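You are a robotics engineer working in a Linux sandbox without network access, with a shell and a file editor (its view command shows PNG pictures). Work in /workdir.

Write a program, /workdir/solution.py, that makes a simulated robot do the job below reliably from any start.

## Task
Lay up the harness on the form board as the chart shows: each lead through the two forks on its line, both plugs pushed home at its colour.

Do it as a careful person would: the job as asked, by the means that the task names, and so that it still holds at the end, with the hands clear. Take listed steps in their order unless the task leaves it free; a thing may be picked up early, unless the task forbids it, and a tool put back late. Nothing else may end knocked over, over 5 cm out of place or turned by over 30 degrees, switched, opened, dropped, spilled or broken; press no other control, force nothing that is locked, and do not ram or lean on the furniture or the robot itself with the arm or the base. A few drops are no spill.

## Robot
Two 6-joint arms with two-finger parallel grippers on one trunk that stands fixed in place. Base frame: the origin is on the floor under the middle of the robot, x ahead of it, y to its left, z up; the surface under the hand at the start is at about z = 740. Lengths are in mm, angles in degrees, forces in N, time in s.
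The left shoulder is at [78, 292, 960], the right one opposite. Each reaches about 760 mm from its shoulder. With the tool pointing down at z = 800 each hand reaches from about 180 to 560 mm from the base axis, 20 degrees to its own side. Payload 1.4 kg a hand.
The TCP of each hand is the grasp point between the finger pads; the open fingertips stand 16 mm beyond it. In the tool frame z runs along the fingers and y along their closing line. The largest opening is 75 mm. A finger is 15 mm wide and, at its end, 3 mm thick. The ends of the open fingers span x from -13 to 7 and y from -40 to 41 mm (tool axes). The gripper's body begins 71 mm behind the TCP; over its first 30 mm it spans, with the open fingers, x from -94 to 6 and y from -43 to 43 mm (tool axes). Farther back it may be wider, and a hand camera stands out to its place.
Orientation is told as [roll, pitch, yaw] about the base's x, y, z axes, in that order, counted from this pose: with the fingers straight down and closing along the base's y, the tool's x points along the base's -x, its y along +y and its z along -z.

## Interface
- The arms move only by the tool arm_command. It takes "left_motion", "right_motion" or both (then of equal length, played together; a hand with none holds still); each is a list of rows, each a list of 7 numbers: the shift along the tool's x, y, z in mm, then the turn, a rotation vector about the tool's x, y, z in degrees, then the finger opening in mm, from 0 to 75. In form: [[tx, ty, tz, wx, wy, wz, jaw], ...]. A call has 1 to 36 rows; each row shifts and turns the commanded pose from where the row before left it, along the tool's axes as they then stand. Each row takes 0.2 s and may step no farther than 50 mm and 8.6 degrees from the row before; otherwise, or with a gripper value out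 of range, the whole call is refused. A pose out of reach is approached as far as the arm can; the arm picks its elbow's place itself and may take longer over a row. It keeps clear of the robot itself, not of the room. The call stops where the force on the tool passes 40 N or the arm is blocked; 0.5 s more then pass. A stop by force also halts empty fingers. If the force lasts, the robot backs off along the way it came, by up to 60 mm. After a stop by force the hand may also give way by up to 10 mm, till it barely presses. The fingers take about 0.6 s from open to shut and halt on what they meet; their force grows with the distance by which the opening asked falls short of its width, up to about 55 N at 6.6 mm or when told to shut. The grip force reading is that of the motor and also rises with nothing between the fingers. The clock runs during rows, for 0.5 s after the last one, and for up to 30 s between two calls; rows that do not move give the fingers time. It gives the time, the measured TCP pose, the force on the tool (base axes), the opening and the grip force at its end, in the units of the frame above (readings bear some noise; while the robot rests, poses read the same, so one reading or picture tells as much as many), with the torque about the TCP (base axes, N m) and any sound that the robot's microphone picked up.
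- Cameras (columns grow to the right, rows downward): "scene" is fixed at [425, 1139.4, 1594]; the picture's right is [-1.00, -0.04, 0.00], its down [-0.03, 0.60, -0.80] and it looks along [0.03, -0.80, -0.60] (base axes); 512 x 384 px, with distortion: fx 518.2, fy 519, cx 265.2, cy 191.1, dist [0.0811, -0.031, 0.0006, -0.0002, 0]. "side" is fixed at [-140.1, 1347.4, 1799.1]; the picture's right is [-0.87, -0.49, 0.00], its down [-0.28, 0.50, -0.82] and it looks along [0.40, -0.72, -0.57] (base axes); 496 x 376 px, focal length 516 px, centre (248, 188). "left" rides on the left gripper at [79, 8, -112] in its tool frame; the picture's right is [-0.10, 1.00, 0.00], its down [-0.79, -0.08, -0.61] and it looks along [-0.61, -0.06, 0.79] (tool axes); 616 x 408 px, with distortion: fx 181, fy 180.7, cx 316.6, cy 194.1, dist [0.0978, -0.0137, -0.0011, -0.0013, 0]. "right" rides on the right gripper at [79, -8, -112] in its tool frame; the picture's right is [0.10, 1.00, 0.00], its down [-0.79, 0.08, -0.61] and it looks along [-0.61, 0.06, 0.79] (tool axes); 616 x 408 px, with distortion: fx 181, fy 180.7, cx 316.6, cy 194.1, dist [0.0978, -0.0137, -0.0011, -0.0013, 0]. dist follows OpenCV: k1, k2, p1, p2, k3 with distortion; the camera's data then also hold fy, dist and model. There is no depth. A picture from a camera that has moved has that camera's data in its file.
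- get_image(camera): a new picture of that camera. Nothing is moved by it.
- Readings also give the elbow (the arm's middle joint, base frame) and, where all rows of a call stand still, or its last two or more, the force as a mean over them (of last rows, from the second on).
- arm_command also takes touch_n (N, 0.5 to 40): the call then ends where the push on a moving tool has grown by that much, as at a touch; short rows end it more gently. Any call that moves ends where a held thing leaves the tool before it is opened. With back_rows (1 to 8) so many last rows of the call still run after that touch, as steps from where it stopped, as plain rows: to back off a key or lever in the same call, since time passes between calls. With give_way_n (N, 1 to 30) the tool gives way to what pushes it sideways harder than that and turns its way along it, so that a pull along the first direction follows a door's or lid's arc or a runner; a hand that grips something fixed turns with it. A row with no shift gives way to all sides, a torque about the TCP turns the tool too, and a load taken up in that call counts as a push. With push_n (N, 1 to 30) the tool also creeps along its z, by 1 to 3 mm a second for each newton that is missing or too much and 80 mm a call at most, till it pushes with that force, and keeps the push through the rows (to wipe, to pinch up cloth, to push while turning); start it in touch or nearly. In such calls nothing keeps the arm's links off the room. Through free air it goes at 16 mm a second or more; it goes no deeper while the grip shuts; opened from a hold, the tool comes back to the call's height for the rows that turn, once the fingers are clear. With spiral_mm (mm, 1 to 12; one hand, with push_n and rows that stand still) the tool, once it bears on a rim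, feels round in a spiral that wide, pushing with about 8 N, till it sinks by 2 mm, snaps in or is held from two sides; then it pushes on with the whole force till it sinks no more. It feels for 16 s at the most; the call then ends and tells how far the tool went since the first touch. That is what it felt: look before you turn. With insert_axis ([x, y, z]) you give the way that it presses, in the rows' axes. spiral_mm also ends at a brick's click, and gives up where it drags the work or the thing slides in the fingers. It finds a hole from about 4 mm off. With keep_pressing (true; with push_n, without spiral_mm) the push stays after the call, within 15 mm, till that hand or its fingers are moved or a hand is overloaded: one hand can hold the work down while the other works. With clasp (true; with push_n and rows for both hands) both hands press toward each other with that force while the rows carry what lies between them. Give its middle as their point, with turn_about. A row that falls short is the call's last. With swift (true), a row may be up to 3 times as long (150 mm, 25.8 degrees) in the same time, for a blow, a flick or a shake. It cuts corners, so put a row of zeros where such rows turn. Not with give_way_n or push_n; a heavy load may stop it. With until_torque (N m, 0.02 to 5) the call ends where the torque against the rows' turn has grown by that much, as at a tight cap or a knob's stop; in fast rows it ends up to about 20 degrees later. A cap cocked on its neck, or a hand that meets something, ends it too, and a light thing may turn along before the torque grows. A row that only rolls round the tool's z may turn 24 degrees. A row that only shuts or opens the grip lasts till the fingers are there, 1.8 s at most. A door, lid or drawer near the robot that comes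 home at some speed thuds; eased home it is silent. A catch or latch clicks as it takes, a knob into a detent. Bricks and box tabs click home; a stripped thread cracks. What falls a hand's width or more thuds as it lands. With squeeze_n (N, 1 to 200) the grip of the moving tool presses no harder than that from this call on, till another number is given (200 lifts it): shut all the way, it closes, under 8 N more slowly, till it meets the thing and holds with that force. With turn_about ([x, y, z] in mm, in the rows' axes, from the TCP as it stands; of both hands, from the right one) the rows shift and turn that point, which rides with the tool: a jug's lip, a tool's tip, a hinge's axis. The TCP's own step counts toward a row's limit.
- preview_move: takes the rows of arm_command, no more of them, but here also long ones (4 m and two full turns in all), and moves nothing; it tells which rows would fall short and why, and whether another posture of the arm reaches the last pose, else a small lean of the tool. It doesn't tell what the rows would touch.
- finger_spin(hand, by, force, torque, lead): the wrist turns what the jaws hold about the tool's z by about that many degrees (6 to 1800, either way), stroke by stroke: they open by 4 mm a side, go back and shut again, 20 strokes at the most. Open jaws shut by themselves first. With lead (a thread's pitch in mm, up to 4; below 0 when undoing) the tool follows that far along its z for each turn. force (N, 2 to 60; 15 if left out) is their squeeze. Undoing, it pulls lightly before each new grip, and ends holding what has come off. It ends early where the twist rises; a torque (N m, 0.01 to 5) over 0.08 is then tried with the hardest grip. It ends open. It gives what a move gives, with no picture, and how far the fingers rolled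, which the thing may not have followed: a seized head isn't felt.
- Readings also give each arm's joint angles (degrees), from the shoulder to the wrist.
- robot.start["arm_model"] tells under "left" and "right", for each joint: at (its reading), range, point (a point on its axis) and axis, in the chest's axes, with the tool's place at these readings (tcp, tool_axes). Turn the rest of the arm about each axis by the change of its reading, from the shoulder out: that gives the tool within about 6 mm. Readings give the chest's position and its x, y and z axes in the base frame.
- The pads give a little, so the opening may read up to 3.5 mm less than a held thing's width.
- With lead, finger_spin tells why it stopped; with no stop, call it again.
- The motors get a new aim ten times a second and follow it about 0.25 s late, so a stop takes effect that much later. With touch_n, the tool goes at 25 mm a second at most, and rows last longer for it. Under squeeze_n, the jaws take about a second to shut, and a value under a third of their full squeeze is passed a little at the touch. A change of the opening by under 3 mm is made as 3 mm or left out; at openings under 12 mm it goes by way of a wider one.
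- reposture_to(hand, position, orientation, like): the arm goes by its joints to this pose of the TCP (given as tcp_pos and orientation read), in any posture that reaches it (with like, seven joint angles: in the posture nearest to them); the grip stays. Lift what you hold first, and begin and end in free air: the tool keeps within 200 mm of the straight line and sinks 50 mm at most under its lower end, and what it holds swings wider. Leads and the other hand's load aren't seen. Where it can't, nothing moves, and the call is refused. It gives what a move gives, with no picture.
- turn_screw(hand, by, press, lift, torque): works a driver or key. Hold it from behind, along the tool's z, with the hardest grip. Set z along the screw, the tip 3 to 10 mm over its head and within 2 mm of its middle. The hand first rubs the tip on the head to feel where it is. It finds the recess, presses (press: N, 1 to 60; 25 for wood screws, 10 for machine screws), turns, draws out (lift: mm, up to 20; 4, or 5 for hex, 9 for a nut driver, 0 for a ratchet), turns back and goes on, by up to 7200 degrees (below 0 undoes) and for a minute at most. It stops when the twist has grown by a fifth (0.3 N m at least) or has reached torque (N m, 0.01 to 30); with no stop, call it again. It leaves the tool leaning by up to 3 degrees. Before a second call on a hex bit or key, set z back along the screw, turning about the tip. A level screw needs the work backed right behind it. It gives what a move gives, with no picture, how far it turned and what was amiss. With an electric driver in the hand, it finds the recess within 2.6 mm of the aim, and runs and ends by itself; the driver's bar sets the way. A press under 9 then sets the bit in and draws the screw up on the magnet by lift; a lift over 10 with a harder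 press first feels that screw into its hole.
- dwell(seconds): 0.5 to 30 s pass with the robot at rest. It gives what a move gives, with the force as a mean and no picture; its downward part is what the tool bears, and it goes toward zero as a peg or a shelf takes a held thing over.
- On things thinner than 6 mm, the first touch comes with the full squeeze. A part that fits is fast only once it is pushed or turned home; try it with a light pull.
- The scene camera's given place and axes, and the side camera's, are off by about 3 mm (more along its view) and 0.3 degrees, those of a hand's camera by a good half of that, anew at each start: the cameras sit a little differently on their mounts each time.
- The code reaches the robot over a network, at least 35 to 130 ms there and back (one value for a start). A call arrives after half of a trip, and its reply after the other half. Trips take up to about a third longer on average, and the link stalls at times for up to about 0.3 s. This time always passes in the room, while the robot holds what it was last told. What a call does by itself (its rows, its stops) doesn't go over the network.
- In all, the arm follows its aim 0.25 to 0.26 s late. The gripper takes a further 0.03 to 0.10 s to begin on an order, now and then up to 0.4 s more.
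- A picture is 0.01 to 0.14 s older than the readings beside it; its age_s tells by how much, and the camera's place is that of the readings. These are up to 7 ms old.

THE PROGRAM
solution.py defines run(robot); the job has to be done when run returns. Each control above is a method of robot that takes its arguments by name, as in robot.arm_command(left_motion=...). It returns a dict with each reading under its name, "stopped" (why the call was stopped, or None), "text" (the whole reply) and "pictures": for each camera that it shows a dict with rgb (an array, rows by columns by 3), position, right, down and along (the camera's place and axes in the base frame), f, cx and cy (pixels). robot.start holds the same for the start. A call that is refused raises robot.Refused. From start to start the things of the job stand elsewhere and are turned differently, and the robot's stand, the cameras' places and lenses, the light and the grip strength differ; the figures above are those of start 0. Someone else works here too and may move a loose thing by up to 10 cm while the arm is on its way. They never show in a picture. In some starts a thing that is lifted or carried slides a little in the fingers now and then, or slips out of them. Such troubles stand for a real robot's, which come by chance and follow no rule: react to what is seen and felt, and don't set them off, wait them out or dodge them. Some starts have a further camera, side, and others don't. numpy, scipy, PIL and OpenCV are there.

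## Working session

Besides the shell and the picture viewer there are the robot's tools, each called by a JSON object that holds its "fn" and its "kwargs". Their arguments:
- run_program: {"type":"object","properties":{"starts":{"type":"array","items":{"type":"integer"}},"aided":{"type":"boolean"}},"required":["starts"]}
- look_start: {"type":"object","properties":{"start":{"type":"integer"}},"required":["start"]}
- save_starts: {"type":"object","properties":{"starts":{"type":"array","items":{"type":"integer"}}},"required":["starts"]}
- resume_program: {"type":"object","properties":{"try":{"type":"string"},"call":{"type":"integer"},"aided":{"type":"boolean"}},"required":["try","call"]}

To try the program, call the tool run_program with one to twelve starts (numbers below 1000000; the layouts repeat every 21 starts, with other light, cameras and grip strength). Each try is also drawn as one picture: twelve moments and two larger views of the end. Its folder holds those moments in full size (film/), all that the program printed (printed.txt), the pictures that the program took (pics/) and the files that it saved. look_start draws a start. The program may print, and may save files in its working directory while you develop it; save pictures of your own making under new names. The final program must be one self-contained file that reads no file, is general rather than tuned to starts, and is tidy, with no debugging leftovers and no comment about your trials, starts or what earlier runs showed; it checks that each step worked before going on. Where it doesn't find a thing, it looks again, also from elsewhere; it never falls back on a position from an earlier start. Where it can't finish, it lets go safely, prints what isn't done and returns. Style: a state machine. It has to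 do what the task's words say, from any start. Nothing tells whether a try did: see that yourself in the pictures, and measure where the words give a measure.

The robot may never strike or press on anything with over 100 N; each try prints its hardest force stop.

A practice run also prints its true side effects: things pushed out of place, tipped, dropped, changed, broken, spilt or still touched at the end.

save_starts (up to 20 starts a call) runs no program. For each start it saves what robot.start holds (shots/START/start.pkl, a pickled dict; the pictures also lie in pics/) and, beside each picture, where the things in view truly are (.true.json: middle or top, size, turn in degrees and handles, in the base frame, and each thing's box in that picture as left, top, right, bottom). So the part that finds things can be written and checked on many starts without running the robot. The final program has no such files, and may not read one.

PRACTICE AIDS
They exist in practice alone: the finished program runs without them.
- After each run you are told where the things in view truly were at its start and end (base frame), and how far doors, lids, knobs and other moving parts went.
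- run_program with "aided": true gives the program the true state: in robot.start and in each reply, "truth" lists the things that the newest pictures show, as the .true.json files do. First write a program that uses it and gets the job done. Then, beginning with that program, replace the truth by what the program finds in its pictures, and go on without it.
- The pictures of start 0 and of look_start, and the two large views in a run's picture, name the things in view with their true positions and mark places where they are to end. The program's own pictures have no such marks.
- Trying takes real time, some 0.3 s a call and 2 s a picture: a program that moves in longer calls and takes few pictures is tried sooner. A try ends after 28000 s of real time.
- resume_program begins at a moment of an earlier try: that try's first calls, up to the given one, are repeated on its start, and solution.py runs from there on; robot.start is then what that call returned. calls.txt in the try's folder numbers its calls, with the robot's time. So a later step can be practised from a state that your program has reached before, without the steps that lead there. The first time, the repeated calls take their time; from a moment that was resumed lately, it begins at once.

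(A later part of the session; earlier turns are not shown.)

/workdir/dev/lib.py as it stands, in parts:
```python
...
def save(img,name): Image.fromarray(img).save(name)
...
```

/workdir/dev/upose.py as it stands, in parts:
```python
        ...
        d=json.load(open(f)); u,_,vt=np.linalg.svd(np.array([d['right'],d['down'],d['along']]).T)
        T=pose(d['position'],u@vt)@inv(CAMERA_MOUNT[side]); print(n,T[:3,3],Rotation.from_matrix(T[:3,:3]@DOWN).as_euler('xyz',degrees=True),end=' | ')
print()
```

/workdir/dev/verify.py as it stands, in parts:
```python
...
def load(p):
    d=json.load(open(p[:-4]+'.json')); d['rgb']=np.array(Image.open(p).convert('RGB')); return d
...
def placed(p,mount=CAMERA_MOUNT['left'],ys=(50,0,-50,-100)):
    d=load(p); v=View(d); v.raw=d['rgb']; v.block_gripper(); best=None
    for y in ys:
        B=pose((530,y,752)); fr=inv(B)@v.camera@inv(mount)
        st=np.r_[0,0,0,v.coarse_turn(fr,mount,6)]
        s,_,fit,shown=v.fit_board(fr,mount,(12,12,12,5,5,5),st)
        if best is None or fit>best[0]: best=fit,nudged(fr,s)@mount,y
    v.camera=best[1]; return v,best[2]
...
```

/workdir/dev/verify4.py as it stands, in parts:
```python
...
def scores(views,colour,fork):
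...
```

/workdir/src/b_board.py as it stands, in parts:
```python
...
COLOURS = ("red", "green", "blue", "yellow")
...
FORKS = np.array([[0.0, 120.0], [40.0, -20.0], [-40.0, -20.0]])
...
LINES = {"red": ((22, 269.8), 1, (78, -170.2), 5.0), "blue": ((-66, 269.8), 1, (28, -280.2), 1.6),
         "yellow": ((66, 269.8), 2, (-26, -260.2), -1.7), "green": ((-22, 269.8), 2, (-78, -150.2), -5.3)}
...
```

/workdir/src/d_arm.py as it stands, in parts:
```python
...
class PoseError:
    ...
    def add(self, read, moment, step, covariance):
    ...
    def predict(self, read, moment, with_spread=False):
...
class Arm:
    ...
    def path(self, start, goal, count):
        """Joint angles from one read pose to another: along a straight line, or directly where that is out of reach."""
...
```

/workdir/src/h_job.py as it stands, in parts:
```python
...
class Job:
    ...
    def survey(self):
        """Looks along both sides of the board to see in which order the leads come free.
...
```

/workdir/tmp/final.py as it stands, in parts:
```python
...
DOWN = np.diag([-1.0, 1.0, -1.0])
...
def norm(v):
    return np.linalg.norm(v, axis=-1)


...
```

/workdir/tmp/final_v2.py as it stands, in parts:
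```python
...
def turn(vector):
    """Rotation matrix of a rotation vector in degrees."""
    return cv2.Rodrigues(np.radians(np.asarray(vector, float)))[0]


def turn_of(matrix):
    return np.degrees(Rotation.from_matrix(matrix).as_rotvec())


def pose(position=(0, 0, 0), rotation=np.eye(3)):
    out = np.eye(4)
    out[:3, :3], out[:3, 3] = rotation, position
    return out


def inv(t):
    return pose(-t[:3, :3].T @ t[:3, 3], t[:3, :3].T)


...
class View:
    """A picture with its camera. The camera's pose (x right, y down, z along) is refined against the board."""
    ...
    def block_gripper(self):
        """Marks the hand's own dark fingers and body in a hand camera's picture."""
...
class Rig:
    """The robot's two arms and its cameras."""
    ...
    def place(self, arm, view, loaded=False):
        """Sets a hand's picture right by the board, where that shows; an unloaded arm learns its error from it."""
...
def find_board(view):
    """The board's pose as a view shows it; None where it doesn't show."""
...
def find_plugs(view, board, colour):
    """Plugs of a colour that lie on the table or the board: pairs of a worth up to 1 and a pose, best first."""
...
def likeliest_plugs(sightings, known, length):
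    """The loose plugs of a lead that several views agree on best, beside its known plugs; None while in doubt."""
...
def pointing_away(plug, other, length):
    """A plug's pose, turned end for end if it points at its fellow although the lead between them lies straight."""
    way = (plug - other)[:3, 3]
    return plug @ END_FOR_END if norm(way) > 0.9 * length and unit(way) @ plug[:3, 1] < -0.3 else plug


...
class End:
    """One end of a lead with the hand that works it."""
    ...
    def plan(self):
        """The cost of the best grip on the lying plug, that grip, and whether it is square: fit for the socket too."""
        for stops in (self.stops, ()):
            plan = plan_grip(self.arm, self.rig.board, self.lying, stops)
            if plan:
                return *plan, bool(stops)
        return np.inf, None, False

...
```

```bash
cd /workdir; sed -n 1401,1720p tmp/final_v2.py
```

```text
            raise Setback

    def check_holds(self):
        if not all([end.check_hold() for end in self.those(HELD)]):
            raise Setback

    def lane_spot(self, end, out):
        """Where a plug lies in front of the board, so far out to its hand's side."""
        middle = np.array([self.rig.board[0, 3] - LANE, 0, TABLE_HEIGHT + BODY_HALF[2]])
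        return facing(middle + out * end.arm.outward, end.arm.outward)

    def put_down(self, spots):
        """Lowers the held plugs to their spots and lets go of those that want a better grip."""
        self.carry({end.arm: end.eased(shifted(spot, 16 * Z), 25) for end, spot in spots.items()}, stride=20)
        for end, spot in spots.items():
            if not end.square:
                end.check_hold()
                self.carry({end.arm: end.eased(shifted(spot, 3 * Z), 25)}, stride=6)
                end.let_go()
                end.state, end.lying, end.misses = LOOSE, spot, 0

    def aloft(self):
        """How high over the board the lower of the held plugs is."""
        return min(end.plug[2, 3] for end in self.those(HELD)) - self.rig.board[2, 3]

    def lookouts(self):
        """Pairs of poses from which the hands survey the table on both sides of the board."""
        for x, y, lean in ((400, 330, 0), (540, 380, 25), (520, 230, 25), (420, 500, 0), (540, 500, 30)):
            yield {arm: pose(np.array([x, 0, 930]) + y * arm.outward,
                             turn(-lean * Y) @ turn(-90 * arm.outward[1] * Z) @ DOWN) for arm in self.rig.arms}

    # ---- states

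    def find_the_board(self):
        rig = self.rig
        views = {name: View(rig.robot.start["pictures"][name]) for name in rig.fixed}
        for lookout in (*self.lookouts(), None):
            boards = {name: find_board(view) for name, view in views.items()}
            found = [board for board in boards.values() if board is not None]
            if found or not lookout:
                break
            rig.move(lookout)
            views = {name: rig.picture(name) for name in rig.fixed}
        if not found:
            return self.finish
        x, y = np.mean([board[:2, 3] for board in found], 0)
        yaw = np.mean([turn_of(board[:3, :3])[2] for board in found])
        rig.board = pose((x, y, TABLE_HEIGHT + BOARD_THICKNESS), turn(yaw * Z))
        for name, board in boards.items():
            if board is not None:
                rig.fixed[name] = rig.board @ inv(board) @ views[name].camera
        return self.calibrate

    def calibrate(self):
        """Finds how each camera sits on its hand, by the fingertips, and each arm's error, by the board."""
        rig = self.rig
        views, tips = {arm: [] for arm in rig.arms}, {}
        for count, (x, y) in enumerate(((-150, 150), (-110, 175), (-135, 200), (-95, 155), (-165, 185))):
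            rig.move({arm: rig.board @ pose(np.array([x, 0, 125]) + y * arm.outward, turn(-15 * Y) @ DOWN)
                      for arm in rig.arms})
            for arm in rig.arms:
                views[arm].append(rig.shoot(arm))
                tips[arm] = fingertips(views[arm], arm.mount, WIDEST)
            if count > 0 and all(tip is not None for tip in tips.values()):
                break
        for arm in rig.arms:
            if tips[arm] is not None:
                arm.mount = shifted(arm.mount, np.clip(TIPS_SEEN - tips[arm], -7, 7))
            arm.white = np.median([view.white for view in views[arm]], 0)
            for view in views[arm]:
                rig.place(arm, view)
        return self.survey

    def survey(self):
        """Looks along both sides of the board to see in which order the leads come free.

        Each lead has a second turn, in which it is checked once more or tried again.
        One that is caught in the chart's fold is left alone: pulling it would drag the chart along."""
        rig, views = self.rig, []
        for x, y in ((-130, 120), (-130, -120), (130, -120), (130, 120)):
            points = {arm: apply(rig.board, (x, y, 110) + 170 * arm.outward) for arm in rig.arms}
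            rig.move({arm: reaching(arm, within_reach(arm, point)) for arm, point in points.items()})
            views += [rig.look(arm) for arm in rig.arms]
        rig.move(next(self.lookouts()))
        order, self.caught = follow_leads(views, rig.board)
        self.waiting = 2 * [colour for colour in order if colour not in self.caught]
        self.leads = {colour: [End(rig, colour, index) for index in (0, 1)] for colour in COLOURS}
        return self.next_lead

    def next_lead(self):
        if not self.waiting:
            return self.finish
        self.colour, self.steps, self.swapped, self.dragging = self.waiting.pop(0), 0, False, False
        self.ends = self.leads[self.colour]
        self.done.discard(self.colour)
        for end in self.ends:
            end.lying, end.misses = None, 0
        return self.inspect_plugs if self.those(SEATED) else self.locate

    def locate(self):
        """Looks for the loose plugs whose places aren't known, from more and more places."""
        rig = self.rig
        missing = [end for end in self.those(LOOSE) if end.lying is None]
        if not missing:
            return self.pick
        known = [end.plug for end in self.ends if end not in missing]
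        free = [end.arm for end in self.those(LOOSE)]
        sightings = []
        for lookout in (None, *self.lookouts()):
            if lookout:
                for arm in free:
                    rig.travel(arm, lookout[arm])
            for view in [rig.overview(name) for name in rig.fixed] + [rig.look(arm) for arm in free]:
                sightings.append(find_plugs(view, rig.board, self.colour))
            plugs = likeliest_plugs(sightings, known, LEAD_LENGTH[self.colour])
            if plugs:
                for end, plug in zip(missing, sorted(plugs, key=lambda p: -p[1, 3])):
                    other = next(p for p in known + plugs if p is not plug)
                    end.lying = pointing_away(plug, other, LEAD_LENGTH[self.colour])
                return self.pick
        return self.hoist if self.those(HELD) else self.give_up_lead

    def pick(self):
        """Takes the loose plugs, the easier first, each in its hand.

        After misses any grip will do that carries the plug to a better place.
        If neither hand can take its plug, they try each other's."""
        first, second = self.ends
        plans = {end: end.plan() for end in self.those(LOOSE)}
        for end in sorted(plans, key=lambda end: plans[end][0]):
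            _, grip, square = plans[end]
            if self.those(HELD) and first.plug[1, 3] - second.plug[1, 3] < HAND_GAP:
                break
            tries = 2 if self.those(HELD) and not square else 5
            square = square and end.misses < 2
            other = self.ends[1 - end.index]
            if other.state == LOOSE and norm((other.arm.tool - end.lying)[:2, 3]) < HAND_GAP + 50:
                self.rig.park(other.arm)
            end.berth = end.lying if square else None
            if grip is not None and end.misses < tries and not end.pick(grip, square):
                end.misses += 1
                return self.pick if end.lying is not None else self.locate
        if self.those(HELD):
            return self.hoist if self.those(LOOSE) else self.lift
        if self.swapped:
            return self.give_up_lead
        self.rig.park(*self.rig.arms)
        first.lying, second.lying, first.misses, second.misses, self.swapped = second.lying, first.lying, 1, 1, True
        return self.pick

    def hoist(self):
        """Lifts the lead by its one held plug till it hangs free, and pays it out in front of the board.

        Every other time it is drawn on a little, which turns a free plug that has fallen askew into line."""
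        (held,), (free,) = self.those(HELD), self.those(LOOSE)
        rig, arm, length = self.rig, held.arm, LEAD_LENGTH[self.colour]
        rig.park(free.arm)
        start = arm.tool[:3, 3] + 90 * Z
        foot = start - length / 2 * arm.outward if free.lying is None else free.lying[:3, 3]
        hanging, clear = TABLE_HEIGHT + length - 10, TABLE_HEIGHT + length + 90
        over = within_reach(arm, np.r_[foot[:2], hanging])
        landing = self.lane_spot(held, 130 - length / 2)[:3, 3] * (1, 1, 0) + 15 * X

        def through(points):
            return [{arm: reaching(arm, point)} for point in points]

        arc = [(1 - np.cos(a), 1 - np.cos(a), np.sin(a)) for a in np.radians((25, 50, 70, 90))]
        self.carry({arm: shifted(arm.tool, 40 * Z)}, *through(start + (over - start) * arc), stride=18)
        self.carry(*through([within_reach(arm, np.r_[over[:2], clear]), landing + clear * Z]), stride=10)
        self.check_holds()
        spot = self.lane_spot(held, 100 + length / 2 + 75 * self.dragging)
        self.carry(*through(np.linspace(landing + hanging * Z, spot[:3, 3] + 120 * Z, 6)), stride=14)
        self.check_holds()
        free.lying, free.misses, self.dragging = None, 0, not self.dragging
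        self.put_down({held: spot})
        return self.locate

    def lift(self):
        """Raises both plugs till the lead between them hangs above the forks."""
        span = norm((self.ends[0].plug - self.ends[1].plug)[:2, 3])
        sag = np.sqrt(max(0, LEAD_LENGTH[self.colour] ** 2 - span ** 2)) / 2
        height = self.rig.board[2, 3] + np.clip(sag + 30, 135, 260)
        self.carry({end.arm: shifted(end.arm.tool, 30 * Z) for end in self.ends},
                   {end.arm: end.eased(shifted(end.plug, (height - end.plug[2, 3]) * Z)) for end in self.ends},
                   stride=20)
        self.check_holds()
        return self.lay if all(end.square for end in self.ends) else self.set_down

    def set_down(self):
        """Lays the lead out where its plugs can be gripped squarely: back where it lay, or in front of the board."""
        length, spots = LEAD_LENGTH[self.colour], {end: end.berth for end in self.ends}
        first, second = spots.values()
        if first is None or second is None or abs(norm((first - second)[:3, 3]) - length + 2 * SLACK) > 30:
            spots = {end: self.lane_spot(end, length / 2 - SLACK) for end in self.ends}
        self.carry({end.arm: end.eased(shifted(spots[end], (self.aloft() + 5) * Z)) for end in self.ends}, stride=25)
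        self.check_holds()
        self.put_down(spots)
        return self.pick

    def lay(self):
        """Lowers the lead, held by both plugs, into its two forks, and brings the first plug before its socket.

        It goes down taut, since a slack lead may bow to one side, and is then left to sag into the forks.
        The second plug swings round its fork at full stretch, so that no slack drapes over another socket."""
        board, (first, second) = self.rig.board, self.ends

        def over(height, slack):
            places = zip(self.ends, laying_poses(self.colour, slack))
            return {end.arm: end.eased(shifted(board @ place, height * Z)) for end, place in places}

        self.carry(over(max(85, self.aloft() - 50), SLACK), over(85, SLACK), stride=25)
        self.check_holds()
        self.uppermost = self.colour
        self.carry(over(75, -2), over(0, -2), over(0, SLACK), stride=12)
        fork = apply(board, np.r_[FORKS[LINES[self.colour][1]], 0])
        laid = ((board @ laying_poses(self.colour, SLACK)[1])[:3, 3] - fork) * (1, 1, 0)
        way = unit((second.socket[:3, 3] - fork) * (1, 1, 0))

        def stretched(length, way):
            return second.eased(facing(fork + length * way + 58 * Z, way))

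        used = norm(apply(inv(board), first.socket[:3, 3])[:2] - FORKS[0]) + norm(FORKS[1] - FORKS[0]) + 15
        self.carry({second.arm: stretched(norm(laid) + 4, unit(unit(laid) + way))},
                   {second.arm: stretched(norm(laid) + 4, way)},
                   {first.arm: first.tool_for(shifted(first.before_socket(18), 22 * Z)),
                    second.arm: stretched(LEAD_LENGTH[self.colour] - used, way)}, stride=10)
        return self.plug_in

    def plug_in(self):
        """Brings the next held plug before its socket and pushes it home."""
        end = self.those(HELD)[0]
        self.carry({end.arm: end.tool_for(shifted(end.before_socket(18), (22, 32)[end.index] * Z))},
                   {end.arm: end.tool_for(end.before_socket(18))}, stride=10)
        for _ in range(3):
            if not (end.check_hold() and end.holds_boot()):
                break
            if end.insert():
                return self.plug_in if self.those(HELD) else self.release
        end.square = False
        return self.take_stock

    def release(self):
        for end in self.those(HOME):
            end.let_go()
            end.state = SEATED
        return self.inspect_plugs

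    def inspect_plugs(self):
        """Looks whether both plugs sit home; one that doesn't is drawn out and plugged in anew."""
        faulty = [end for end in self.ends if end.state != SEATED or not end.sits_home()]
        if not faulty:
            return self.inspect_forks
        for end in faulty:
            if end.state == SEATED:
                end.take_back()
        return self.plug_in if all(end.state == HELD for end in faulty) else self.take_stock

    def inspect_forks(self):
        """Looks from several places whether the lead runs through both its forks.

        The same pictures serve for all leads as long as none has been handled since."""
        rig, arm, forks = self.rig, self.rig.arms[0], FORKS[[0, LINES[self.colour][1]]]
        if not self.fork_views:
            rig.park(rig.arms[1])
            for x, y in ((-60, 90), (30, 90), (45, -40), (-55, -40)):
                rig.travel(arm, reaching(arm, apply(rig.board, (x, y, 100))))
                self.fork_views.append(rig.look(arm))
            rig.park(arm)
        uppermost = self.colour == self.uppermost
        if any(misses_fork(self.fork_views, rig.board, self.colour, fork, uppermost) for fork in forks):
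            return self.take_stock
        self.done.add(self.colour)
        return self.next_lead

    def take_stock(self):
        """After a setback, sees what the hands still hold, frees the plugs from their sockets and starts afresh."""
        for end in self.those(HOME):
            end.unplug()
        for end in self.those(HELD):
            end.check_hold()
        for end in self.those(LOOSE):
            end.let_go()
            end.lying, end.misses = None, 0
        for end in self.those(SEATED):
            end.take_back()
        return self.give_up_lead if self.those(SEATED) else self.locate if self.those(LOOSE) else self.lift

    def give_up_lead(self):
        """Lets go of the lead; what hangs free of the board is laid down in front of it first."""
        if self.those(HELD) and self.aloft() > 70:
            for end in self.ends:
                end.square = False
            spots = {end: self.lane_spot(end, LEAD_LENGTH[self.colour] / 2 - SLACK) for end in self.those(HELD)}
            with contextlib.suppress(Setback):
                self.put_down(spots)
        for end in self.those(HELD) + self.those(HOME):
            end.let_go()
            end.state = SEATED if end.state == HOME else LOOSE
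        self.rig.park(*self.rig.arms)
        return self.next_lead

    def finish(self):
        if self.leads:
            self.rig.park(*self.rig.arms)
        for colour in COLOURS:
            if colour in self.caught:
                print(f"Not done: the {colour} lead, which is caught in the chart.")
            elif colour not in self.done:
                print(f"Not done: the {colour} lead.")


def run(robot):
    Job(robot).run()
```

```bash
cd /workdir; cat dev/verify2.py; ls -d */ | head; ls runs 2>/dev/null | tail -30; ls tries 2>/dev/null | tail -30
```

```text
import sys
runs=sys.argv[1:]; sys.argv=sys.argv[:1]
src=open('/workdir/dev/verify.py').read().split('rows=[]')[0]; exec(src)
def where(views,colour,fork):
    places = plan_grid((-70, 71), (2, 80), 0, 2.0)[..., [0, 2, 1]].reshape(-1, 3)
    ways = unit([(x, 1, z) for x in (-1.2, -0.8, -0.4, 0, 0.4, 0.8, 1.2) for z in (-0.4, 0, 0.4)])
    st, worth = ways[:, None] * np.arange(0, 16, 4.0)[:, None], 0
    for side in (-1, 1):
        points = np.r_[fork, 0] + places[:, None, None] + side * st
        total, count = 0, 0
        for view in views:
            px = view.project(points); seen = view.open_at(px)
            total, count = total + np.sum(seen * sample(view.purity(colour), px), -1), count + np.sum(seen, -1)
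        worth = worth + (total / np.maximum(count, 10)).max(1) / 2
    i=worth.argmax(); return f"{worth[i]:.2f}@{places[i,0]:.0f},{places[i,2]:.0f}" if worth[i]>0.55 else 'covered'
for run in runs:
    V=[];ys=(50,0,-50,-100)
    for p in survey(run):
        v,y=placed(p,ys=ys); V.append(v); ys=(y,)
    print(run[4:],' | '.join(c[0]+' '+' '.join(where(V,c,FORKS[f]) for f in (0,LINES[c][1])) for c in COLOURS))
__pycache__/
dev/
pics/
runs/
shots/
src/
start0/
tmp/
048_start60
049_start105
049_start110
049_start114
049_start122
050_start20
050_start63
050_start64
050_start65
050_start66
050_start67
050_start68
050_start69
050_start70
050_start71
050_start72
050_start73
051_start74
051_start75
051_start76
051_start77
051_start78
051_start79
051_start80
051_start81
051_start82
051_start83
051_start84
051_start85
052_start85
```

```bash
cd /workdir; python3 dev/unused.py tmp/final_v2.py; sed -n 780,808p tmp/final_v2.py
```

```text
unused const _
unused const _
unused const _
unused def run
longest functions [(40, 'pick'), (32, 'find_plugs'), (31, 'plug_edges'), (31, 'follow_leads'), (28, 'place'), (28, 'match_board'), (28, 'lay'), (27, 'pick')]
        return self.place(arm, self.shoot(arm), loaded)

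    def park(self, *arms):
        """Takes empty hands out of the way, each to its own side."""
        for arm in arms:
            tool = pose(np.array([370, 0, 930]) + 480 * arm.outward, turn(-75 * arm.outward[1] * Z) @ DOWN)
            if not (self.travel(arm, tool) or self.travel(arm, tool)):
                self.reposture(arm, arm.chain.solve(tool)[0])


# ---------------------------------------------------------------- grips, reach and clearance

BOOT_WIDTH, FORK_HEIGHT, FORK_HALF_GAP = 7.0, 55.0, 11.5
OBSTACLES = np.vstack([HOUSINGS, [[(-BOARD_HALF[0], -BOARD_HALF[1], -40), (BOARD_HALF[0], BOARD_HALF[1], 0)]],
                       [[(x - 21, y - 5, 0), (x + 21, y + 5, FORK_HEIGHT)] for x, y in FORKS]])


def hand_spheres(opening):
    """Centres (tool frame) and radii that outline the fingers, the gripper's body, its camera and its motor."""
    spheres = []
    for z in (16, 11, 5, -3, -12, -22, -33, -44, -55, -66):
        thickness = np.interp(-z, (-16, 12, 41, 66), (3, 8.5, 21, 28))
        for x, y in itertools.product(np.linspace(z - 22, FINGER_EDGE, 2 + (16 - z) // 12), (1, 0, -1)):
            spheres.append((x, y * (opening / 2 + thickness), z, 0))
    spheres += [(x, y, -79, 8) for x in np.linspace(-86, -2, 6) for y in np.linspace(-37, 37, 5)]
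    spheres += [(86, 0, -120, 38), (35, 0, -135, 25), (-44, 0, -125, 42)]
    spheres = np.array(spheres, float)
    return spheres[:, :3], spheres[:, 3]
```

```bash
cd /workdir; ls -t dev | head -12; cat dev/verify.py; ls -t tmp | head -20
```

```text
fixed_zoom.py
verify5.py
useq.py
verify4.py
verify3.py
verify.py
pitch.py
upose.py
um.py
verify2.py
unused.py
final.py
import sys,glob,json,os
exec(open('/workdir/tmp/final_v1.py').read())
from PIL import Image, ImageDraw
def load(p):
    d=json.load(open(p[:-4]+'.json')); d['rgb']=np.array(Image.open(p).convert('RGB')); return d
def survey(run):
    fs=sorted(glob.glob(f'/workdir/runs/{run}/pics/*.png'),key=lambda f:int(os.path.basename(f).split('_')[0]))
    sides=''.join(os.path.basename(f).split('_')[1][0] for f in fs)
    i=sides.rfind('rllll')
    return fs[i+1:i+5]
def placed(p,mount=CAMERA_MOUNT['left'],ys=(50,0,-50,-100)):
    d=load(p); v=View(d); v.raw=d['rgb']; v.block_gripper(); best=None
    for y in ys:
        B=pose((530,y,752)); fr=inv(B)@v.camera@inv(mount)
        st=np.r_[0,0,0,v.coarse_turn(fr,mount,6)]
        s,_,fit,shown=v.fit_board(fr,mount,(12,12,12,5,5,5),st)
        if best is None or fit>best[0]: best=fit,nudged(fr,s)@mount,y
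    v.camera=best[1]; return v,best[2]
def rect(v,c,W=150,half=42):
    e=v.camera[:3,3]; f=unit(c-e); r=unit(np.cross(f,Z)); u=np.cross(r,f)
    g=np.linspace(-half,half,W); P=c+g[None,:,None]*r-g[:,None,None]*u
    uv=v.project(P).astype(np.float32)
    return cv2.remap(v.raw,uv,None,cv2.INTER_CUBIC)
rows=[]
for run in sys.argv[1:]:
    V=[];ys=(50,0,-50,-100)
    for p in survey(run):
        v,y=placed(p,ys=ys); V.append(v)
        ys=(y,)
    row=[rect(V[k],np.r_[FORKS[f],22],int(os.environ.get("W",210))) for f,ks in ((0,(0,1)),(1,(2,3)),(2,(2,3))) for k in ks]
    im=Image.fromarray(np.hstack(row)); ImageDraw.Draw(im).text((2,2),run,fill=(255,0,255)); rows.append(np.array(im))
Image.fromarray(np.vstack(rows)).save('/workdir/tmp/v.png')
final_v2.py
m.png
v.png
final_v1.py
final.py
src_before_tidy
c_view_old.py
sweep.pkl
bias.pkl
flip.pkl
src_before_ctx
m2.png
b.py
src_old
a.py
t.py
shifts.json
o.png
a.png
V2.pkl
```

```bash
cd /workdir; cat dev/verify5.py; echo ------; cat dev/verify4.py
```

```text
import sys
args=sys.argv[1:]; sys.argv=sys.argv[:1]
src=open('/workdir/dev/verify4.py').read().split('out=[]\nfor run')[0].replace("runs=sys.argv[1:]; sys.argv=sys.argv[:1]",""); exec(src)
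run,col=args[:2]; rows=[]
fs=sorted(glob.glob(f'/workdir/runs/{run}/pics/*_left.png'),key=lambda f:int(os.path.basename(f).split('_')[0]))
for a in map(int,args[2:]):
    V=[];ys=(50,0,-50,-100)
    for p in [f for f in fs if int(os.path.basename(f).split('_')[0])>=a][:4]:
        v,y=placed(p,ys=ys); V.append(v); ys=(y,)
    print(a,[np.round(scores(V,col,FORKS[f]),2).tolist() for f in (0,LINES[col][1])])
    rows.append(np.hstack([rect(V[k],np.r_[FORKS[f],26],256,55) for f,k in ((0,0),(0,1),(LINES[col][1],0),(LINES[col][1],2),(LINES[col][1],3))]))
Image.fromarray(np.vstack(rows)).save('/workdir/tmp/v.png')
------
import sys
runs=sys.argv[1:]; sys.argv=sys.argv[:1]
exec(open('/workdir/dev/verify.py').read().split('rows=[]')[0])
import pickle
def scores(views,colour,fork):
    places = plan_grid((-70, 71), (2, 80), 0, 2.0)[..., [0, 2, 1]].reshape(-1, 3)
    ways = unit([(x, 1, z) for x in (-1.2, -0.8, -0.4, 0, 0.4, 0.8, 1.2) for z in (-0.4, 0, 0.4)])
    st, worth = ways[:, None] * np.arange(0, 16, 4.0)[:, None], 0
    for side in (-1, 1):
        points = np.r_[fork, 0] + places[:, None, None] + side * st
        total, count = 0, 0
        for view in views:
            px = view.project(points); seen = view.open_at(px)
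            total, count = total + np.sum(seen * sample(view.purity(colour), px), -1), count + np.sum(seen, -1)
        worth = worth + (total / np.maximum(count, 10)).max(1) / 2
    inside = (np.abs(places[:, 0]) < FORK_HALF_GAP) & (places[:, 2] < FORK_HEIGHT - 10)
    o=places[~inside][worth[~inside].argmax()]
    return worth[inside].max(),worth[~inside].max(),o[0],o[2]
out=[]
for run in runs:
    V=[];ys=(50,0,-50,-100)
    for p in survey(run):
        v,y=placed(p,ys=ys); V.append(v); ys=(y,)
    for c in COLOURS:
        for f in (0,LINES[c][1]):
            i,o,x,z=scores(V,c,FORKS[f]); out.append((round(float(o-max(.62,i+.05)),2),run,c,f,round(float(i),2),round(float(o),2),int(x),int(z)))
for r in sorted(out)[::-1][:16]: print(*r)
```

```bash
cd /workdir; cat > dev/verify6.py <<'E'
import sys
runs=sys.argv[1:]; sys.argv=sys.argv[:1]
src=open('/workdir/dev/verify4.py').read().split('out=[]\nfor run')[0].replace("runs=sys.argv[1:]; sys.argv=sys.argv[:1]",""); exec(src)
import re
for run in runs:
    fs=sorted(glob.glob(f'/workdir/runs/{run}/pics/*.png'),key=lambda f:int(os.path.basename(f).split('_')[0]))
    # fork inspections: four left pictures whose cameras stand near the inspection poses
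    last=survey(run); ref=[np.array(json.load(open(p[:-4]+'.json'))['position']) for p in last]
    pos=[np.array(json.load(open(p[:-4]+'.json'))['position']) for p in fs]
    ys=(50,0,-50,-100); laid=set(); line=[]
    for i in range(len(fs)-3):
        if all('left' in fs[i+k] and norm(pos[i+k]-ref[k])<20 for k in range(4)):
            V=[]
            for p in fs[i:i+4]:
                v,y=placed(p,ys=ys); V.append(v); ys=(y,)
            sc={c:[scores(V,c,FORKS[f])[:2] for f in (0,LINES[c][1])] for c in COLOURS if c not in laid}
            c=max(sc,key=lambda c:max(sc[c][0])+max(sc[c][1]))
            miss=any(b<max(.45,e-.15) for b,e in sc[c])
            if not miss: laid.add(c)
            line.append(c[0]+('!' if miss else ' ')+' '.join(f'{b:.2f}/{e:.2f}' for b,e in sc[c]))
    print(run[4:],' | '.join(line),flush=True)
E
nproc; ls runs | grep -E '^05[01]_' | xargs -P 4 -n 3 timeout 560 python3 dev/verify6.py 2>&1 | sort
```

```text
2
start20 g 0.69/0.45 0.99/0.56 | b 0.70/0.40 0.87/0.34 | y 0.77/0.57 1.00/0.96
start63 g 0.68/0.45 1.00/0.64 | r 0.70/0.41 1.00/0.76 | b 0.74/0.40 1.00/0.87 | y 0.76/0.45 1.00/1.00
start64 r 0.71/0.45 1.00/0.70 | g 0.73/0.41 0.83/0.56 | b 0.72/0.44 0.99/0.88 | y 0.80/0.62 1.00/0.79
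start65 r 0.76/0.40 1.00/0.62 | g 0.65/0.46 1.00/0.56 | b 0.74/0.37 1.00/0.85 | y 0.80/0.47 1.00/0.97
start66 r 0.66/0.39 1.00/0.78 | y 0.77/0.71 1.00/0.97 | b 0.80/0.40 0.88/0.47 | g!0.29/0.39 0.97/0.81
start67 r 0.70/0.40 1.00/0.71 | g 0.77/0.45 0.85/0.53 | y 0.78/0.47 1.00/0.98 | b 0.69/0.40 0.99/0.95
start68 r 0.70/0.40 1.00/0.79 | g 0.70/0.45 0.99/0.69 | y 0.80/0.69 1.00/0.39 | b 0.75/0.45 1.00/1.00
start69 r 0.70/0.40 1.00/0.71 | g 0.70/0.44 0.99/0.58 | b 0.74/0.40 1.00/0.95 | y 0.79/0.58 1.00/0.99
start70 r 0.70/0.40 1.00/0.67 | g 0.73/0.40 0.74/0.46 | y 0.80/0.72 1.00/0.81 | b 0.74/0.37 0.99/0.82
start71 r!0.33/0.55 0.52/0.72 | g!0.78/0.44 0.51/0.77 | r!0.36/0.54 0.53/0.67 | b!0.49/0.64 0.48/0.75
start72 b!0.07/0.33 0.07/0.98 | b!0.08/0.33 0.07/0.94 | g!0.41/0.54 0.27/0.45 | y!0.36/0.61 0.21/0.77
start73 g!0.16/0.45 0.31/0.65 | r!0.27/0.39 0.73/0.48 | y!0.32/0.56 0.58/0.84 | r 0.52/0.58 0.98/0.87
start74 r!0.30/0.40 0.88/0.57 | r!0.37/0.61 0.69/0.54 | y 0.56/0.51 0.71/0.72
start75 r 0.70/0.40 1.00/0.66 | g 0.76/0.49 0.74/0.52 | b 0.74/0.40 1.00/0.91 | y 0.77/0.57 1.00/0.97
start76 r 0.70/0.41 1.00/0.67 | g 0.77/0.42 0.80/0.58 | y 0.77/0.48 1.00/0.97 | b 0.75/0.44 0.97/0.84
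start77 r!0.35/0.40 0.73/0.49 | g 0.72/0.69 0.68/0.61 | r!0.18/0.67 0.44/0.82
start78 r 0.70/0.40 1.00/0.74 | g 0.75/0.40 0.87/0.60 | b 0.75/0.45 1.00/1.00 | y 0.80/0.71 0.67/0.41
start79 r 0.70/0.40 1.00/0.70 | g 0.65/0.50 1.00/0.63 | b 0.69/0.39 1.00/0.91 | y 0.77/0.52 1.00/0.90
start80 r 0.70/0.45 1.00/0.67 | g 0.68/0.45 0.98/0.56 | y 0.80/0.64 0.99/0.64 | b 0.74/0.39 1.00/0.87
start81 r 0.72/0.40 1.00/0.74 | g 0.71/0.45 1.00/0.79 | y 0.80/0.72 0.99/0.44
start82 r 0.70/0.40 1.00/0.69 | g 0.75/0.40 0.74/0.50 | y 0.80/0.56 1.00/0.80 | b!0.11/0.34 0.25/0.57 | b 0.72/0.45 0.91/0.52
start83 g 0.68/0.49 1.00/0.67 | r 0.70/0.45 1.00/0.75 | b 0.72/0.40 0.99/0.76 | y 0.78/0.68 1.00/0.99
start84 g 0.72/0.40 0.80/0.51 | r 0.85/0.46 0.97/0.65 | b 0.72/0.41 0.99/0.84 | y 0.75/0.47 1.00/1.00
start85 r 0.70/0.40 1.00/0.63 | g 0.74/0.41 0.79/0.51 | b 0.73/0.44 0.98/0.88 | y!0.80/0.65 0.26/1.00 | y!0.72/0.49 0.27/0.99 | y 0.80/0.59 1.00/0.74
```

```bash
cd /workdir; cat dev/useq.py; python3 dev/useq.py 051_start82 050_start66 050_start71; ls runs/050_start71; grep -o '"form_board[^}]*}' runs/050_start71/*.json 2>/dev/null | head -3
```

```text
import glob,os,sys
for run in sys.argv[1:]:
    fs=sorted(glob.glob(f'/workdir/runs/{run}/pics/*.png'),key=lambda f:int(os.path.basename(f).split('_')[0]))
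    out=[];last=None
    for f in fs:
        n,s=os.path.basename(f)[:-4].split('_'); s='s' if s in('scene','side') else s[0]
        if s==last: out[-1][2]=n; out[-1][3]+=1
        else: out.append([s,n,n,1]); last=s
    print(run,' '.join(f"{s}{a}-{b}({k})" if k>1 else f"{s}{a}" for s,a,b,k in out if k>4 or s=='s'))
051_start82 s000 s000 s026-027(2) l063-086(9) r090-111(9) s136-137(2) s142-143(2) l176-190(7) r192-208(8) s229-230(2) l296-307(6) r311-326(8) s347-348(2) l362-372(5) s379-380(2) r382-403(7) s407-408(2) s413-414(2) l445-455(6) r458-472(7)
050_start66 s000 s000 s026-027(2) l063-086(10) r090-108(8) l124-132(5) s134-135(2) l149-161(5) l170-181(6) r183-194(6) s215-216(2) l220-238(5) l278-294(5) l303-321(9) r324-336(7) s357-358(2) l372-395(5) s417-418(2) l455-484(16) l518-579(31) r582-615(18) l616-628(7) l675-686(7) r689-736(25) l737-746(6) l792-821(15) l887-896(5) s903-904(2) s910-911(2) s925-926(2) s941-942(2) l974-991(9) r993-1013(11)
050_start71 s000 s000 s027-028(2) l063-079(7) r083-098(7) s123-124(2) l160-176(8) r178-192(7) s213-214(2) l282-293(6) r295-315(10) s338-339(2) s382-383(2) l413-425(6) r428-440(7) l453-462(5)
calls.txt
film
film.png
pics
printed.txt
solution.py
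```

```bash
cd /workdir; cat dev/um.py; ls runs/051_start82/pics/*.png | xargs -n1 basename | sort -n | awk -F_ '$1>=326 && $1<=445' | tr '\n' ' '; sed -n 335,415p runs/051_start82/calls.txt | cut -c1-150 | head -90
```

```text
import sys,glob,os,json,numpy as np
from PIL import Image,ImageDraw
run,side,a,b,step=sys.argv[1],sys.argv[2],*map(int,sys.argv[3:6])
crop=eval(sys.argv[6]) if len(sys.argv)>6 else (236,110,396,230)
fs=[f for f in sorted(glob.glob(f'/workdir/runs/{run}/pics/*_{side}.png'),key=lambda f:int(os.path.basename(f).split('_')[0])) if a<=int(os.path.basename(f).split('_')[0])<=b][::step]
W=210;H=int(W*(crop[3]-crop[1])/(crop[2]-crop[0]));C=6
M=Image.new('RGB',(W*C,H*((len(fs)+C-1)//C)))
for i,f in enumerate(fs):
    im=Image.open(f).convert('RGB').crop(crop).resize((W,H),Image.BICUBIC); ImageDraw.Draw(im).text((2,2),os.path.basename(f)[:-4],fill=(255,0,255)); M.paste(im,(W*(i%C),H*(i//C)))
M.save('/workdir/tmp/m.png'); print(len(fs))
326_right.png 333_left.png 335_right.png 338_left.png 340_left.png 343_left.png 345_left.png 347_scene.png 348_side.png 349_left.png 350_right.png 357_left.png 359_right.png 362_left.png 365_left.png 367_left.png 369_left.png 372_left.png 374_right.png 376_left.png 378_right.png 379_scene.png 380_side.png 381_left.png 382_right.png 384_right.png 386_right.png 391_right.png 397_right.png 401_right.png 403_right.png 407_scene.png 408_side.png 409_left.png 410_right.png 413_scene.png 414_side.png 415_left.png 416_right.png 418_left.png 420_left.png 425_left.png 427_right.png 429_right.png 434_right.png 436_left.png 437_right.png 440_left.png 441_right.png 445_left.png 335 444.0 s get_image
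336 446.5 s arm_command
337 446.6 s get_image
338 448.9 s arm_command
339 448.9 s get_image
340 449.5 s get_image
341 449.6 s get_image
342 449.7 s get_image
343 449.8 s get_image
344 453.4 s arm_command
345 453.4 s get_image
346 455.1 s arm_command
347 455.2 s get_image
348 457.1 s arm_command
349 458.9 s arm_command
350 461.0 s arm_command
351 462.6 s arm_command
352 462.6 s get_image
353 465.9 s arm_command
354 473.8 s arm_command
355 478.1 s arm_command
356 485.0 s arm_command
357 485.0 s get_image
358 493.1 s arm_command
359 500.1 s arm_command
360 500.1 s get_image
361 502.8 s arm_command
362 502.9 s get_image
363 504.4 s arm_command
364 506.0 s arm_command
365 508.0 s arm_command
366 508.0 s get_image
367 508.1 s get_image
368 508.2 s get_image
369 508.4 s get_image
370 510.9 s arm_command
371 513.2 s arm_command
372 513.3 s get_image
373 513.4 s get_image
374 513.5 s get_image
375 513.6 s get_image
376 516.5 s arm_command
377 516.6 s get_image
378 518.3 s arm_command
379 518.4 s get_image
380 520.1 s arm_command
381 521.9 s arm_command
382 523.4 s arm_command
383 525.0 s arm_command
384 525.0 s get_image
385 527.1 s arm_command
386 527.2 s get_image
387 528.9 s arm_command
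388 529.0 s get_image
389 530.7 s arm_command
390 532.5 s arm_command
391 534.0 s arm_command
392 535.6 s arm_command
393 535.6 s get_image
394 538.4 s arm_command
395 538.4 s get_image
396 538.6 s get_image
397 542.2 s arm_command
398 542.2 s get_image
399 542.5 s get_image
400 548.5 s arm_command
401 553.3 s arm_command
402 555.0 s arm_command
403 555.1 s get_image
404 556.4 s arm_command
405 556.5 s get_image
406 557.8 s arm_command
407 557.9 s get_image
408 562.2 s arm_command
409 562.3 s get_image
410 565.5 s arm_command
411 565.5 s get_image
412 568.8 s arm_command
413 568.9 s get_image
414 572.6 s arm_command
415 572.7 s get_image
```

```bash
cd /workdir; sed -i 's/line.append(c\[0\]+/line.append(os.path.basename(fs[i])[:3]+c[0]+/' dev/verify6.py; python3 dev/verify6.py 051_start82 050_start66; ls runs/051_start82/pics/*.png | xargs -n1 basename | sort -n | sed 's/_\(.\).*/\1/' | tr '\n' ' '
```

```text
start82 127r 0.70/0.40 1.00/0.69 | 220g 0.75/0.40 0.74/0.50 | 338y 0.80/0.56 1.00/0.80 | 362b!0.11/0.34 0.25/0.57 | 486b 0.72/0.45 0.91/0.52
start66 206r 0.66/0.39 1.00/0.78 | 349y 0.77/0.71 1.00/0.97 | 887b 0.80/0.40 0.88/0.47 | 102g!0.29/0.39 0.97/0.81
000l 000r 000s 000s 004l 005r 008l 009r 012l 013r 015l 016r 019l 020r 022l 023r 026s 027s 028l 029r 031l 033l 039l 042r 044r 051r 054l 055r 057l 058r 063l 066l 068l 071l 073l 076l 079l 083l 086l 090r 092r 095r 097r 099r 102r 104r 108r 111r 119l 123r 127l 129l 131l 133l 136s 137s 138l 139r 142s 143s 144l 145r 147l 149l 155l 157r 159r 165r 167l 168r 171l 172r 176l 179l 181l 183l 185l 188l 190l 192r 194r 196r 199r 201r 203r 205r 208r 214l 216r 220l 222l 224l 226l 229s 230s 231l 232r 234r 236r 242r 244l 246l 251l 254l 255r 257l 258r 260l 264r 270r 276r 278l 285l 287l 288r 290l 291r 296l 298l 300l 302l 304l 307l 311r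 313r 315r 317r 319r 321r 323r 326r 333l 335r 338l 340l 343l 345l 347s 348s 349l 350r 357l 359r 362l 365l 367l 369l 372l 374r 376l 378r 379s 380s 381l 382r 384r 386r 391r 397r 401r 403r 407s 408s 409l 410r 413s 414s 415l 416r 418l 420l 425l 427r 429r 434r 436l 437r 440l 441r 445l 447l 449l 451l 453l 455l 458r 460r 462r 464r 466r 469r 472r 479l 482r 486l 488l 490l 492l 
```

```bash
cd /workdir; python3 - <<'E'
from PIL import Image,ImageDraw
import glob
R='runs/051_start82/pics/'
names=['347_scene','348_side','350_right','379_scene','380_side','382_right']
M=Image.new('RGB',(3*512,2*384))
for i,n in enumerate(names):
    im=Image.open(R+n+'.png').convert('RGB').resize((512,384)); ImageDraw.Draw(im).text((2,2),n,fill=(255,0,255)); M.paste(im,(512*(i%3),384*(i//3)))
M.save('tmp/m.png')
E
```

```text
(no output)
```

View /workdir/tmp/m.png

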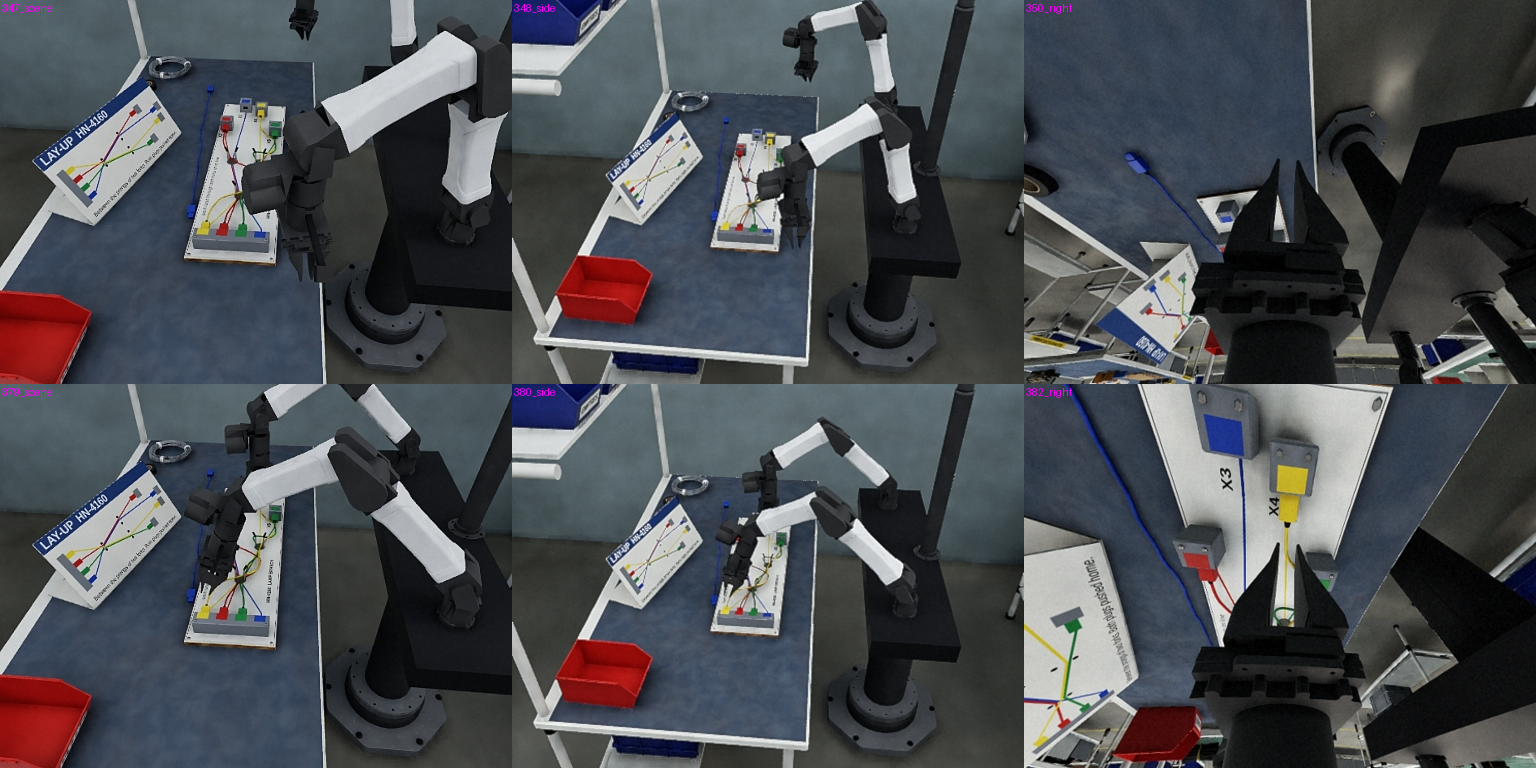

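```bash
cd /workdir; cat > dev/near82.py <<'E'
import sys,glob,json,os,pickle
exec(open('/workdir/tmp/final_v2.py').read())
from PIL import Image
def load(p):
    d=json.load(open(p[:-4]+'.json')); d['rgb']=np.array(Image.open(p).convert('RGB')); return d
R='/workdir/runs/051_start82/pics/'
start=pickle.load(open('/workdir/shots/19/start.pkl','rb'))
views={n:View(load(R+f'000_{n}.png')) for n in ('scene','side')}
boards={n:find_board(v) for n,v in views.items()}
x,y=np.mean([b[:2,3] for b in boards.values()],0); yaw=np.mean([turn_of(b[:3,:3])[2] for b in boards.values()])
board=pose((x,y,752),turn(yaw*Z)); print(x,y,yaw)
fixed={n:board@inv(boards[n])@views[n].camera for n in views}
class Rb: pass
rb=Rb(); rb.start=start; rig=Rig(rb); rig.board=board
for grp in (['347_scene','348_side','349_left','350_right'],['379_scene','380_side','381_left','382_right']):
    S=[]
    for n in grp:
        v=View(load(R+n+'.png')); s=n.split('_')[1]
        if s in fixed: v.camera=fixed[s]
        else:
            arm=rig.arms[s=='right']; v.read=v.camera@inv(arm.mount); v.block_gripper(); arm.read=v.read; rig.place(arm,v)
        f=find_plugs(v,board,'blue'); S.append(f)
        print(n,[(round(w,2),np.round(p[:3,3]).tolist(),round(turn_of(p[:3,:3])[2])) for w,p in f])
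    plugs=likeliest_plugs(S,[],611)
    if plugs:
      for i,p in enumerate(sorted(plugs,key=lambda p:-p[1,3])):
        o=next(q for q in plugs if q is not p); e=End(rig,'blue',i); e.lying=pointing_away(p,o,611)
        c,g,sq=e.plan(); print(' ',i,np.round(e.lying[:3,3]),round(turn_of(e.lying[:3,:3])[2]),c,sq)
E
ls shots | head -30 | tr '\n' ' '; python3 dev/near82.py; grep -i blue runs/051_start82/*.txt | head
```

```text
0 1 10 11 12 13 14 15 16 17 18 19 2 3 4 5 6 7 8 9 530.4744489965581 4.550523284036061 0.022703788155616224
347_scene [(0.79, [650.0, 183.0, 748.0], 0), (0.64, [703.0, -416.0, 748.0], -180)]
348_side [(0.7, [650.0, 177.0, 748.0], 0), (0.64, [706.0, -430.0, 748.0], -180)]
349_left [(0.7, [653.0, 180.0, 748.0], 0)]
350_right [(0.67, [703.0, -436.0, 748.0], 30)]
  0 [650. 183. 748.] 0 inf False
  1 [ 700. -431.  748.] -150 inf False
379_scene [(0.76, [650.0, 183.0, 748.0], 0), (0.65, [703.0, -416.0, 748.0], -180)]
380_side [(0.71, [650.0, 180.0, 748.0], 0), (0.63, [706.0, -430.0, 748.0], -180)]
381_left [(1.0, [650.0, 182.0, 748.0], 0)]
382_right []
  0 [650. 182. 748.] 0 inf False
  1 [ 703. -416.  748.] -180 37.965919535260085 False
```

```bash
cd /workdir; cat >> dev/near82.py <<'E'
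t=json.load(open(glob.glob('/workdir/shots/19/pics/*scene.true.json')[0]))
for o in (t if isinstance(t,list) else t.get('things',t.values())):
    if 'blue' in json.dumps(o)[:60]: print(o)
print([a.error.predict(pose((690,-420,800),DOWN),0).round(1) for a in rig.arms])
e=End(rig,'blue',1)
for dx in (-10,0,10,20,30,40):
  for yy in (-415,-435):
    row=[]
    for yaw in (-30,-20,-10,0,10,20,30):
        e.lying=pose((703+dx,yy,747.5),turn((180+yaw)*Z)); row.append(f'{e.plan()[0]:5.0f}')
    print(703+dx,yy,*row)
E
python3 dev/near82.py | tail -18
```

```text
  0 [650. 182. 748.] 0 inf False
  1 [ 703. -416.  748.] -180 37.965919535260085 False
{'name': 'blue lead', 'centre': [681.0, -125.0, 743.0], 'corners': [[703.0, -409.0, 747.0], [652.0, 159.0, 747.0], [652.0, 159.0, 747.0], [703.0, -409.0, 747.0]], 'top_z': 747.0, 'box': [192, 85, 216, 199]}
{'name': 'blue plug', 'centre': [649.0, 181.0, 747.0], 'size': [20.0, 15.0, 48.0], 'yaw': 7.0, 'tilt': 90, 'foot_top_z': [740.0, 755.0], 'box': [187, 199, 197, 215]}
{'name': 'blue plug', 'centre': [705.0, -431.0, 747.0], 'size': [20.0, 15.0, 48.0], 'yaw': -176.0, 'tilt': 90, 'foot_top_z': [740.0, 755.0], 'box': [212, 78, 219, 87]}
[array([-1.4,  0.7,  3.6, -0.4, -1.9, -0.7]), array([ 0.4,  6.7, -1. , -1.3,  1.6, -1.7])]
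693 -415    57    45    38    32    34    58   inf
693 -435    57    46    39    34    37    74   inf
703 -415    63    51    43    38    35    60   inf
703 -435    63    51    44    40    37    70   inf
713 -415    70    57    48    42    41    60   inf
713 -435    70    57    50    44    43    70   inf
723 -415    77    63    53    48    45    60   inf
723 -435    78    63    55    50    47    70   inf
733 -415    84    69    59    53    51    59   inf
733 -435    84    70    60    55    53    73   inf
743 -415    93    78    66    59    57    68   inf
743 -435    93    78    67    61    59    73   inf
```

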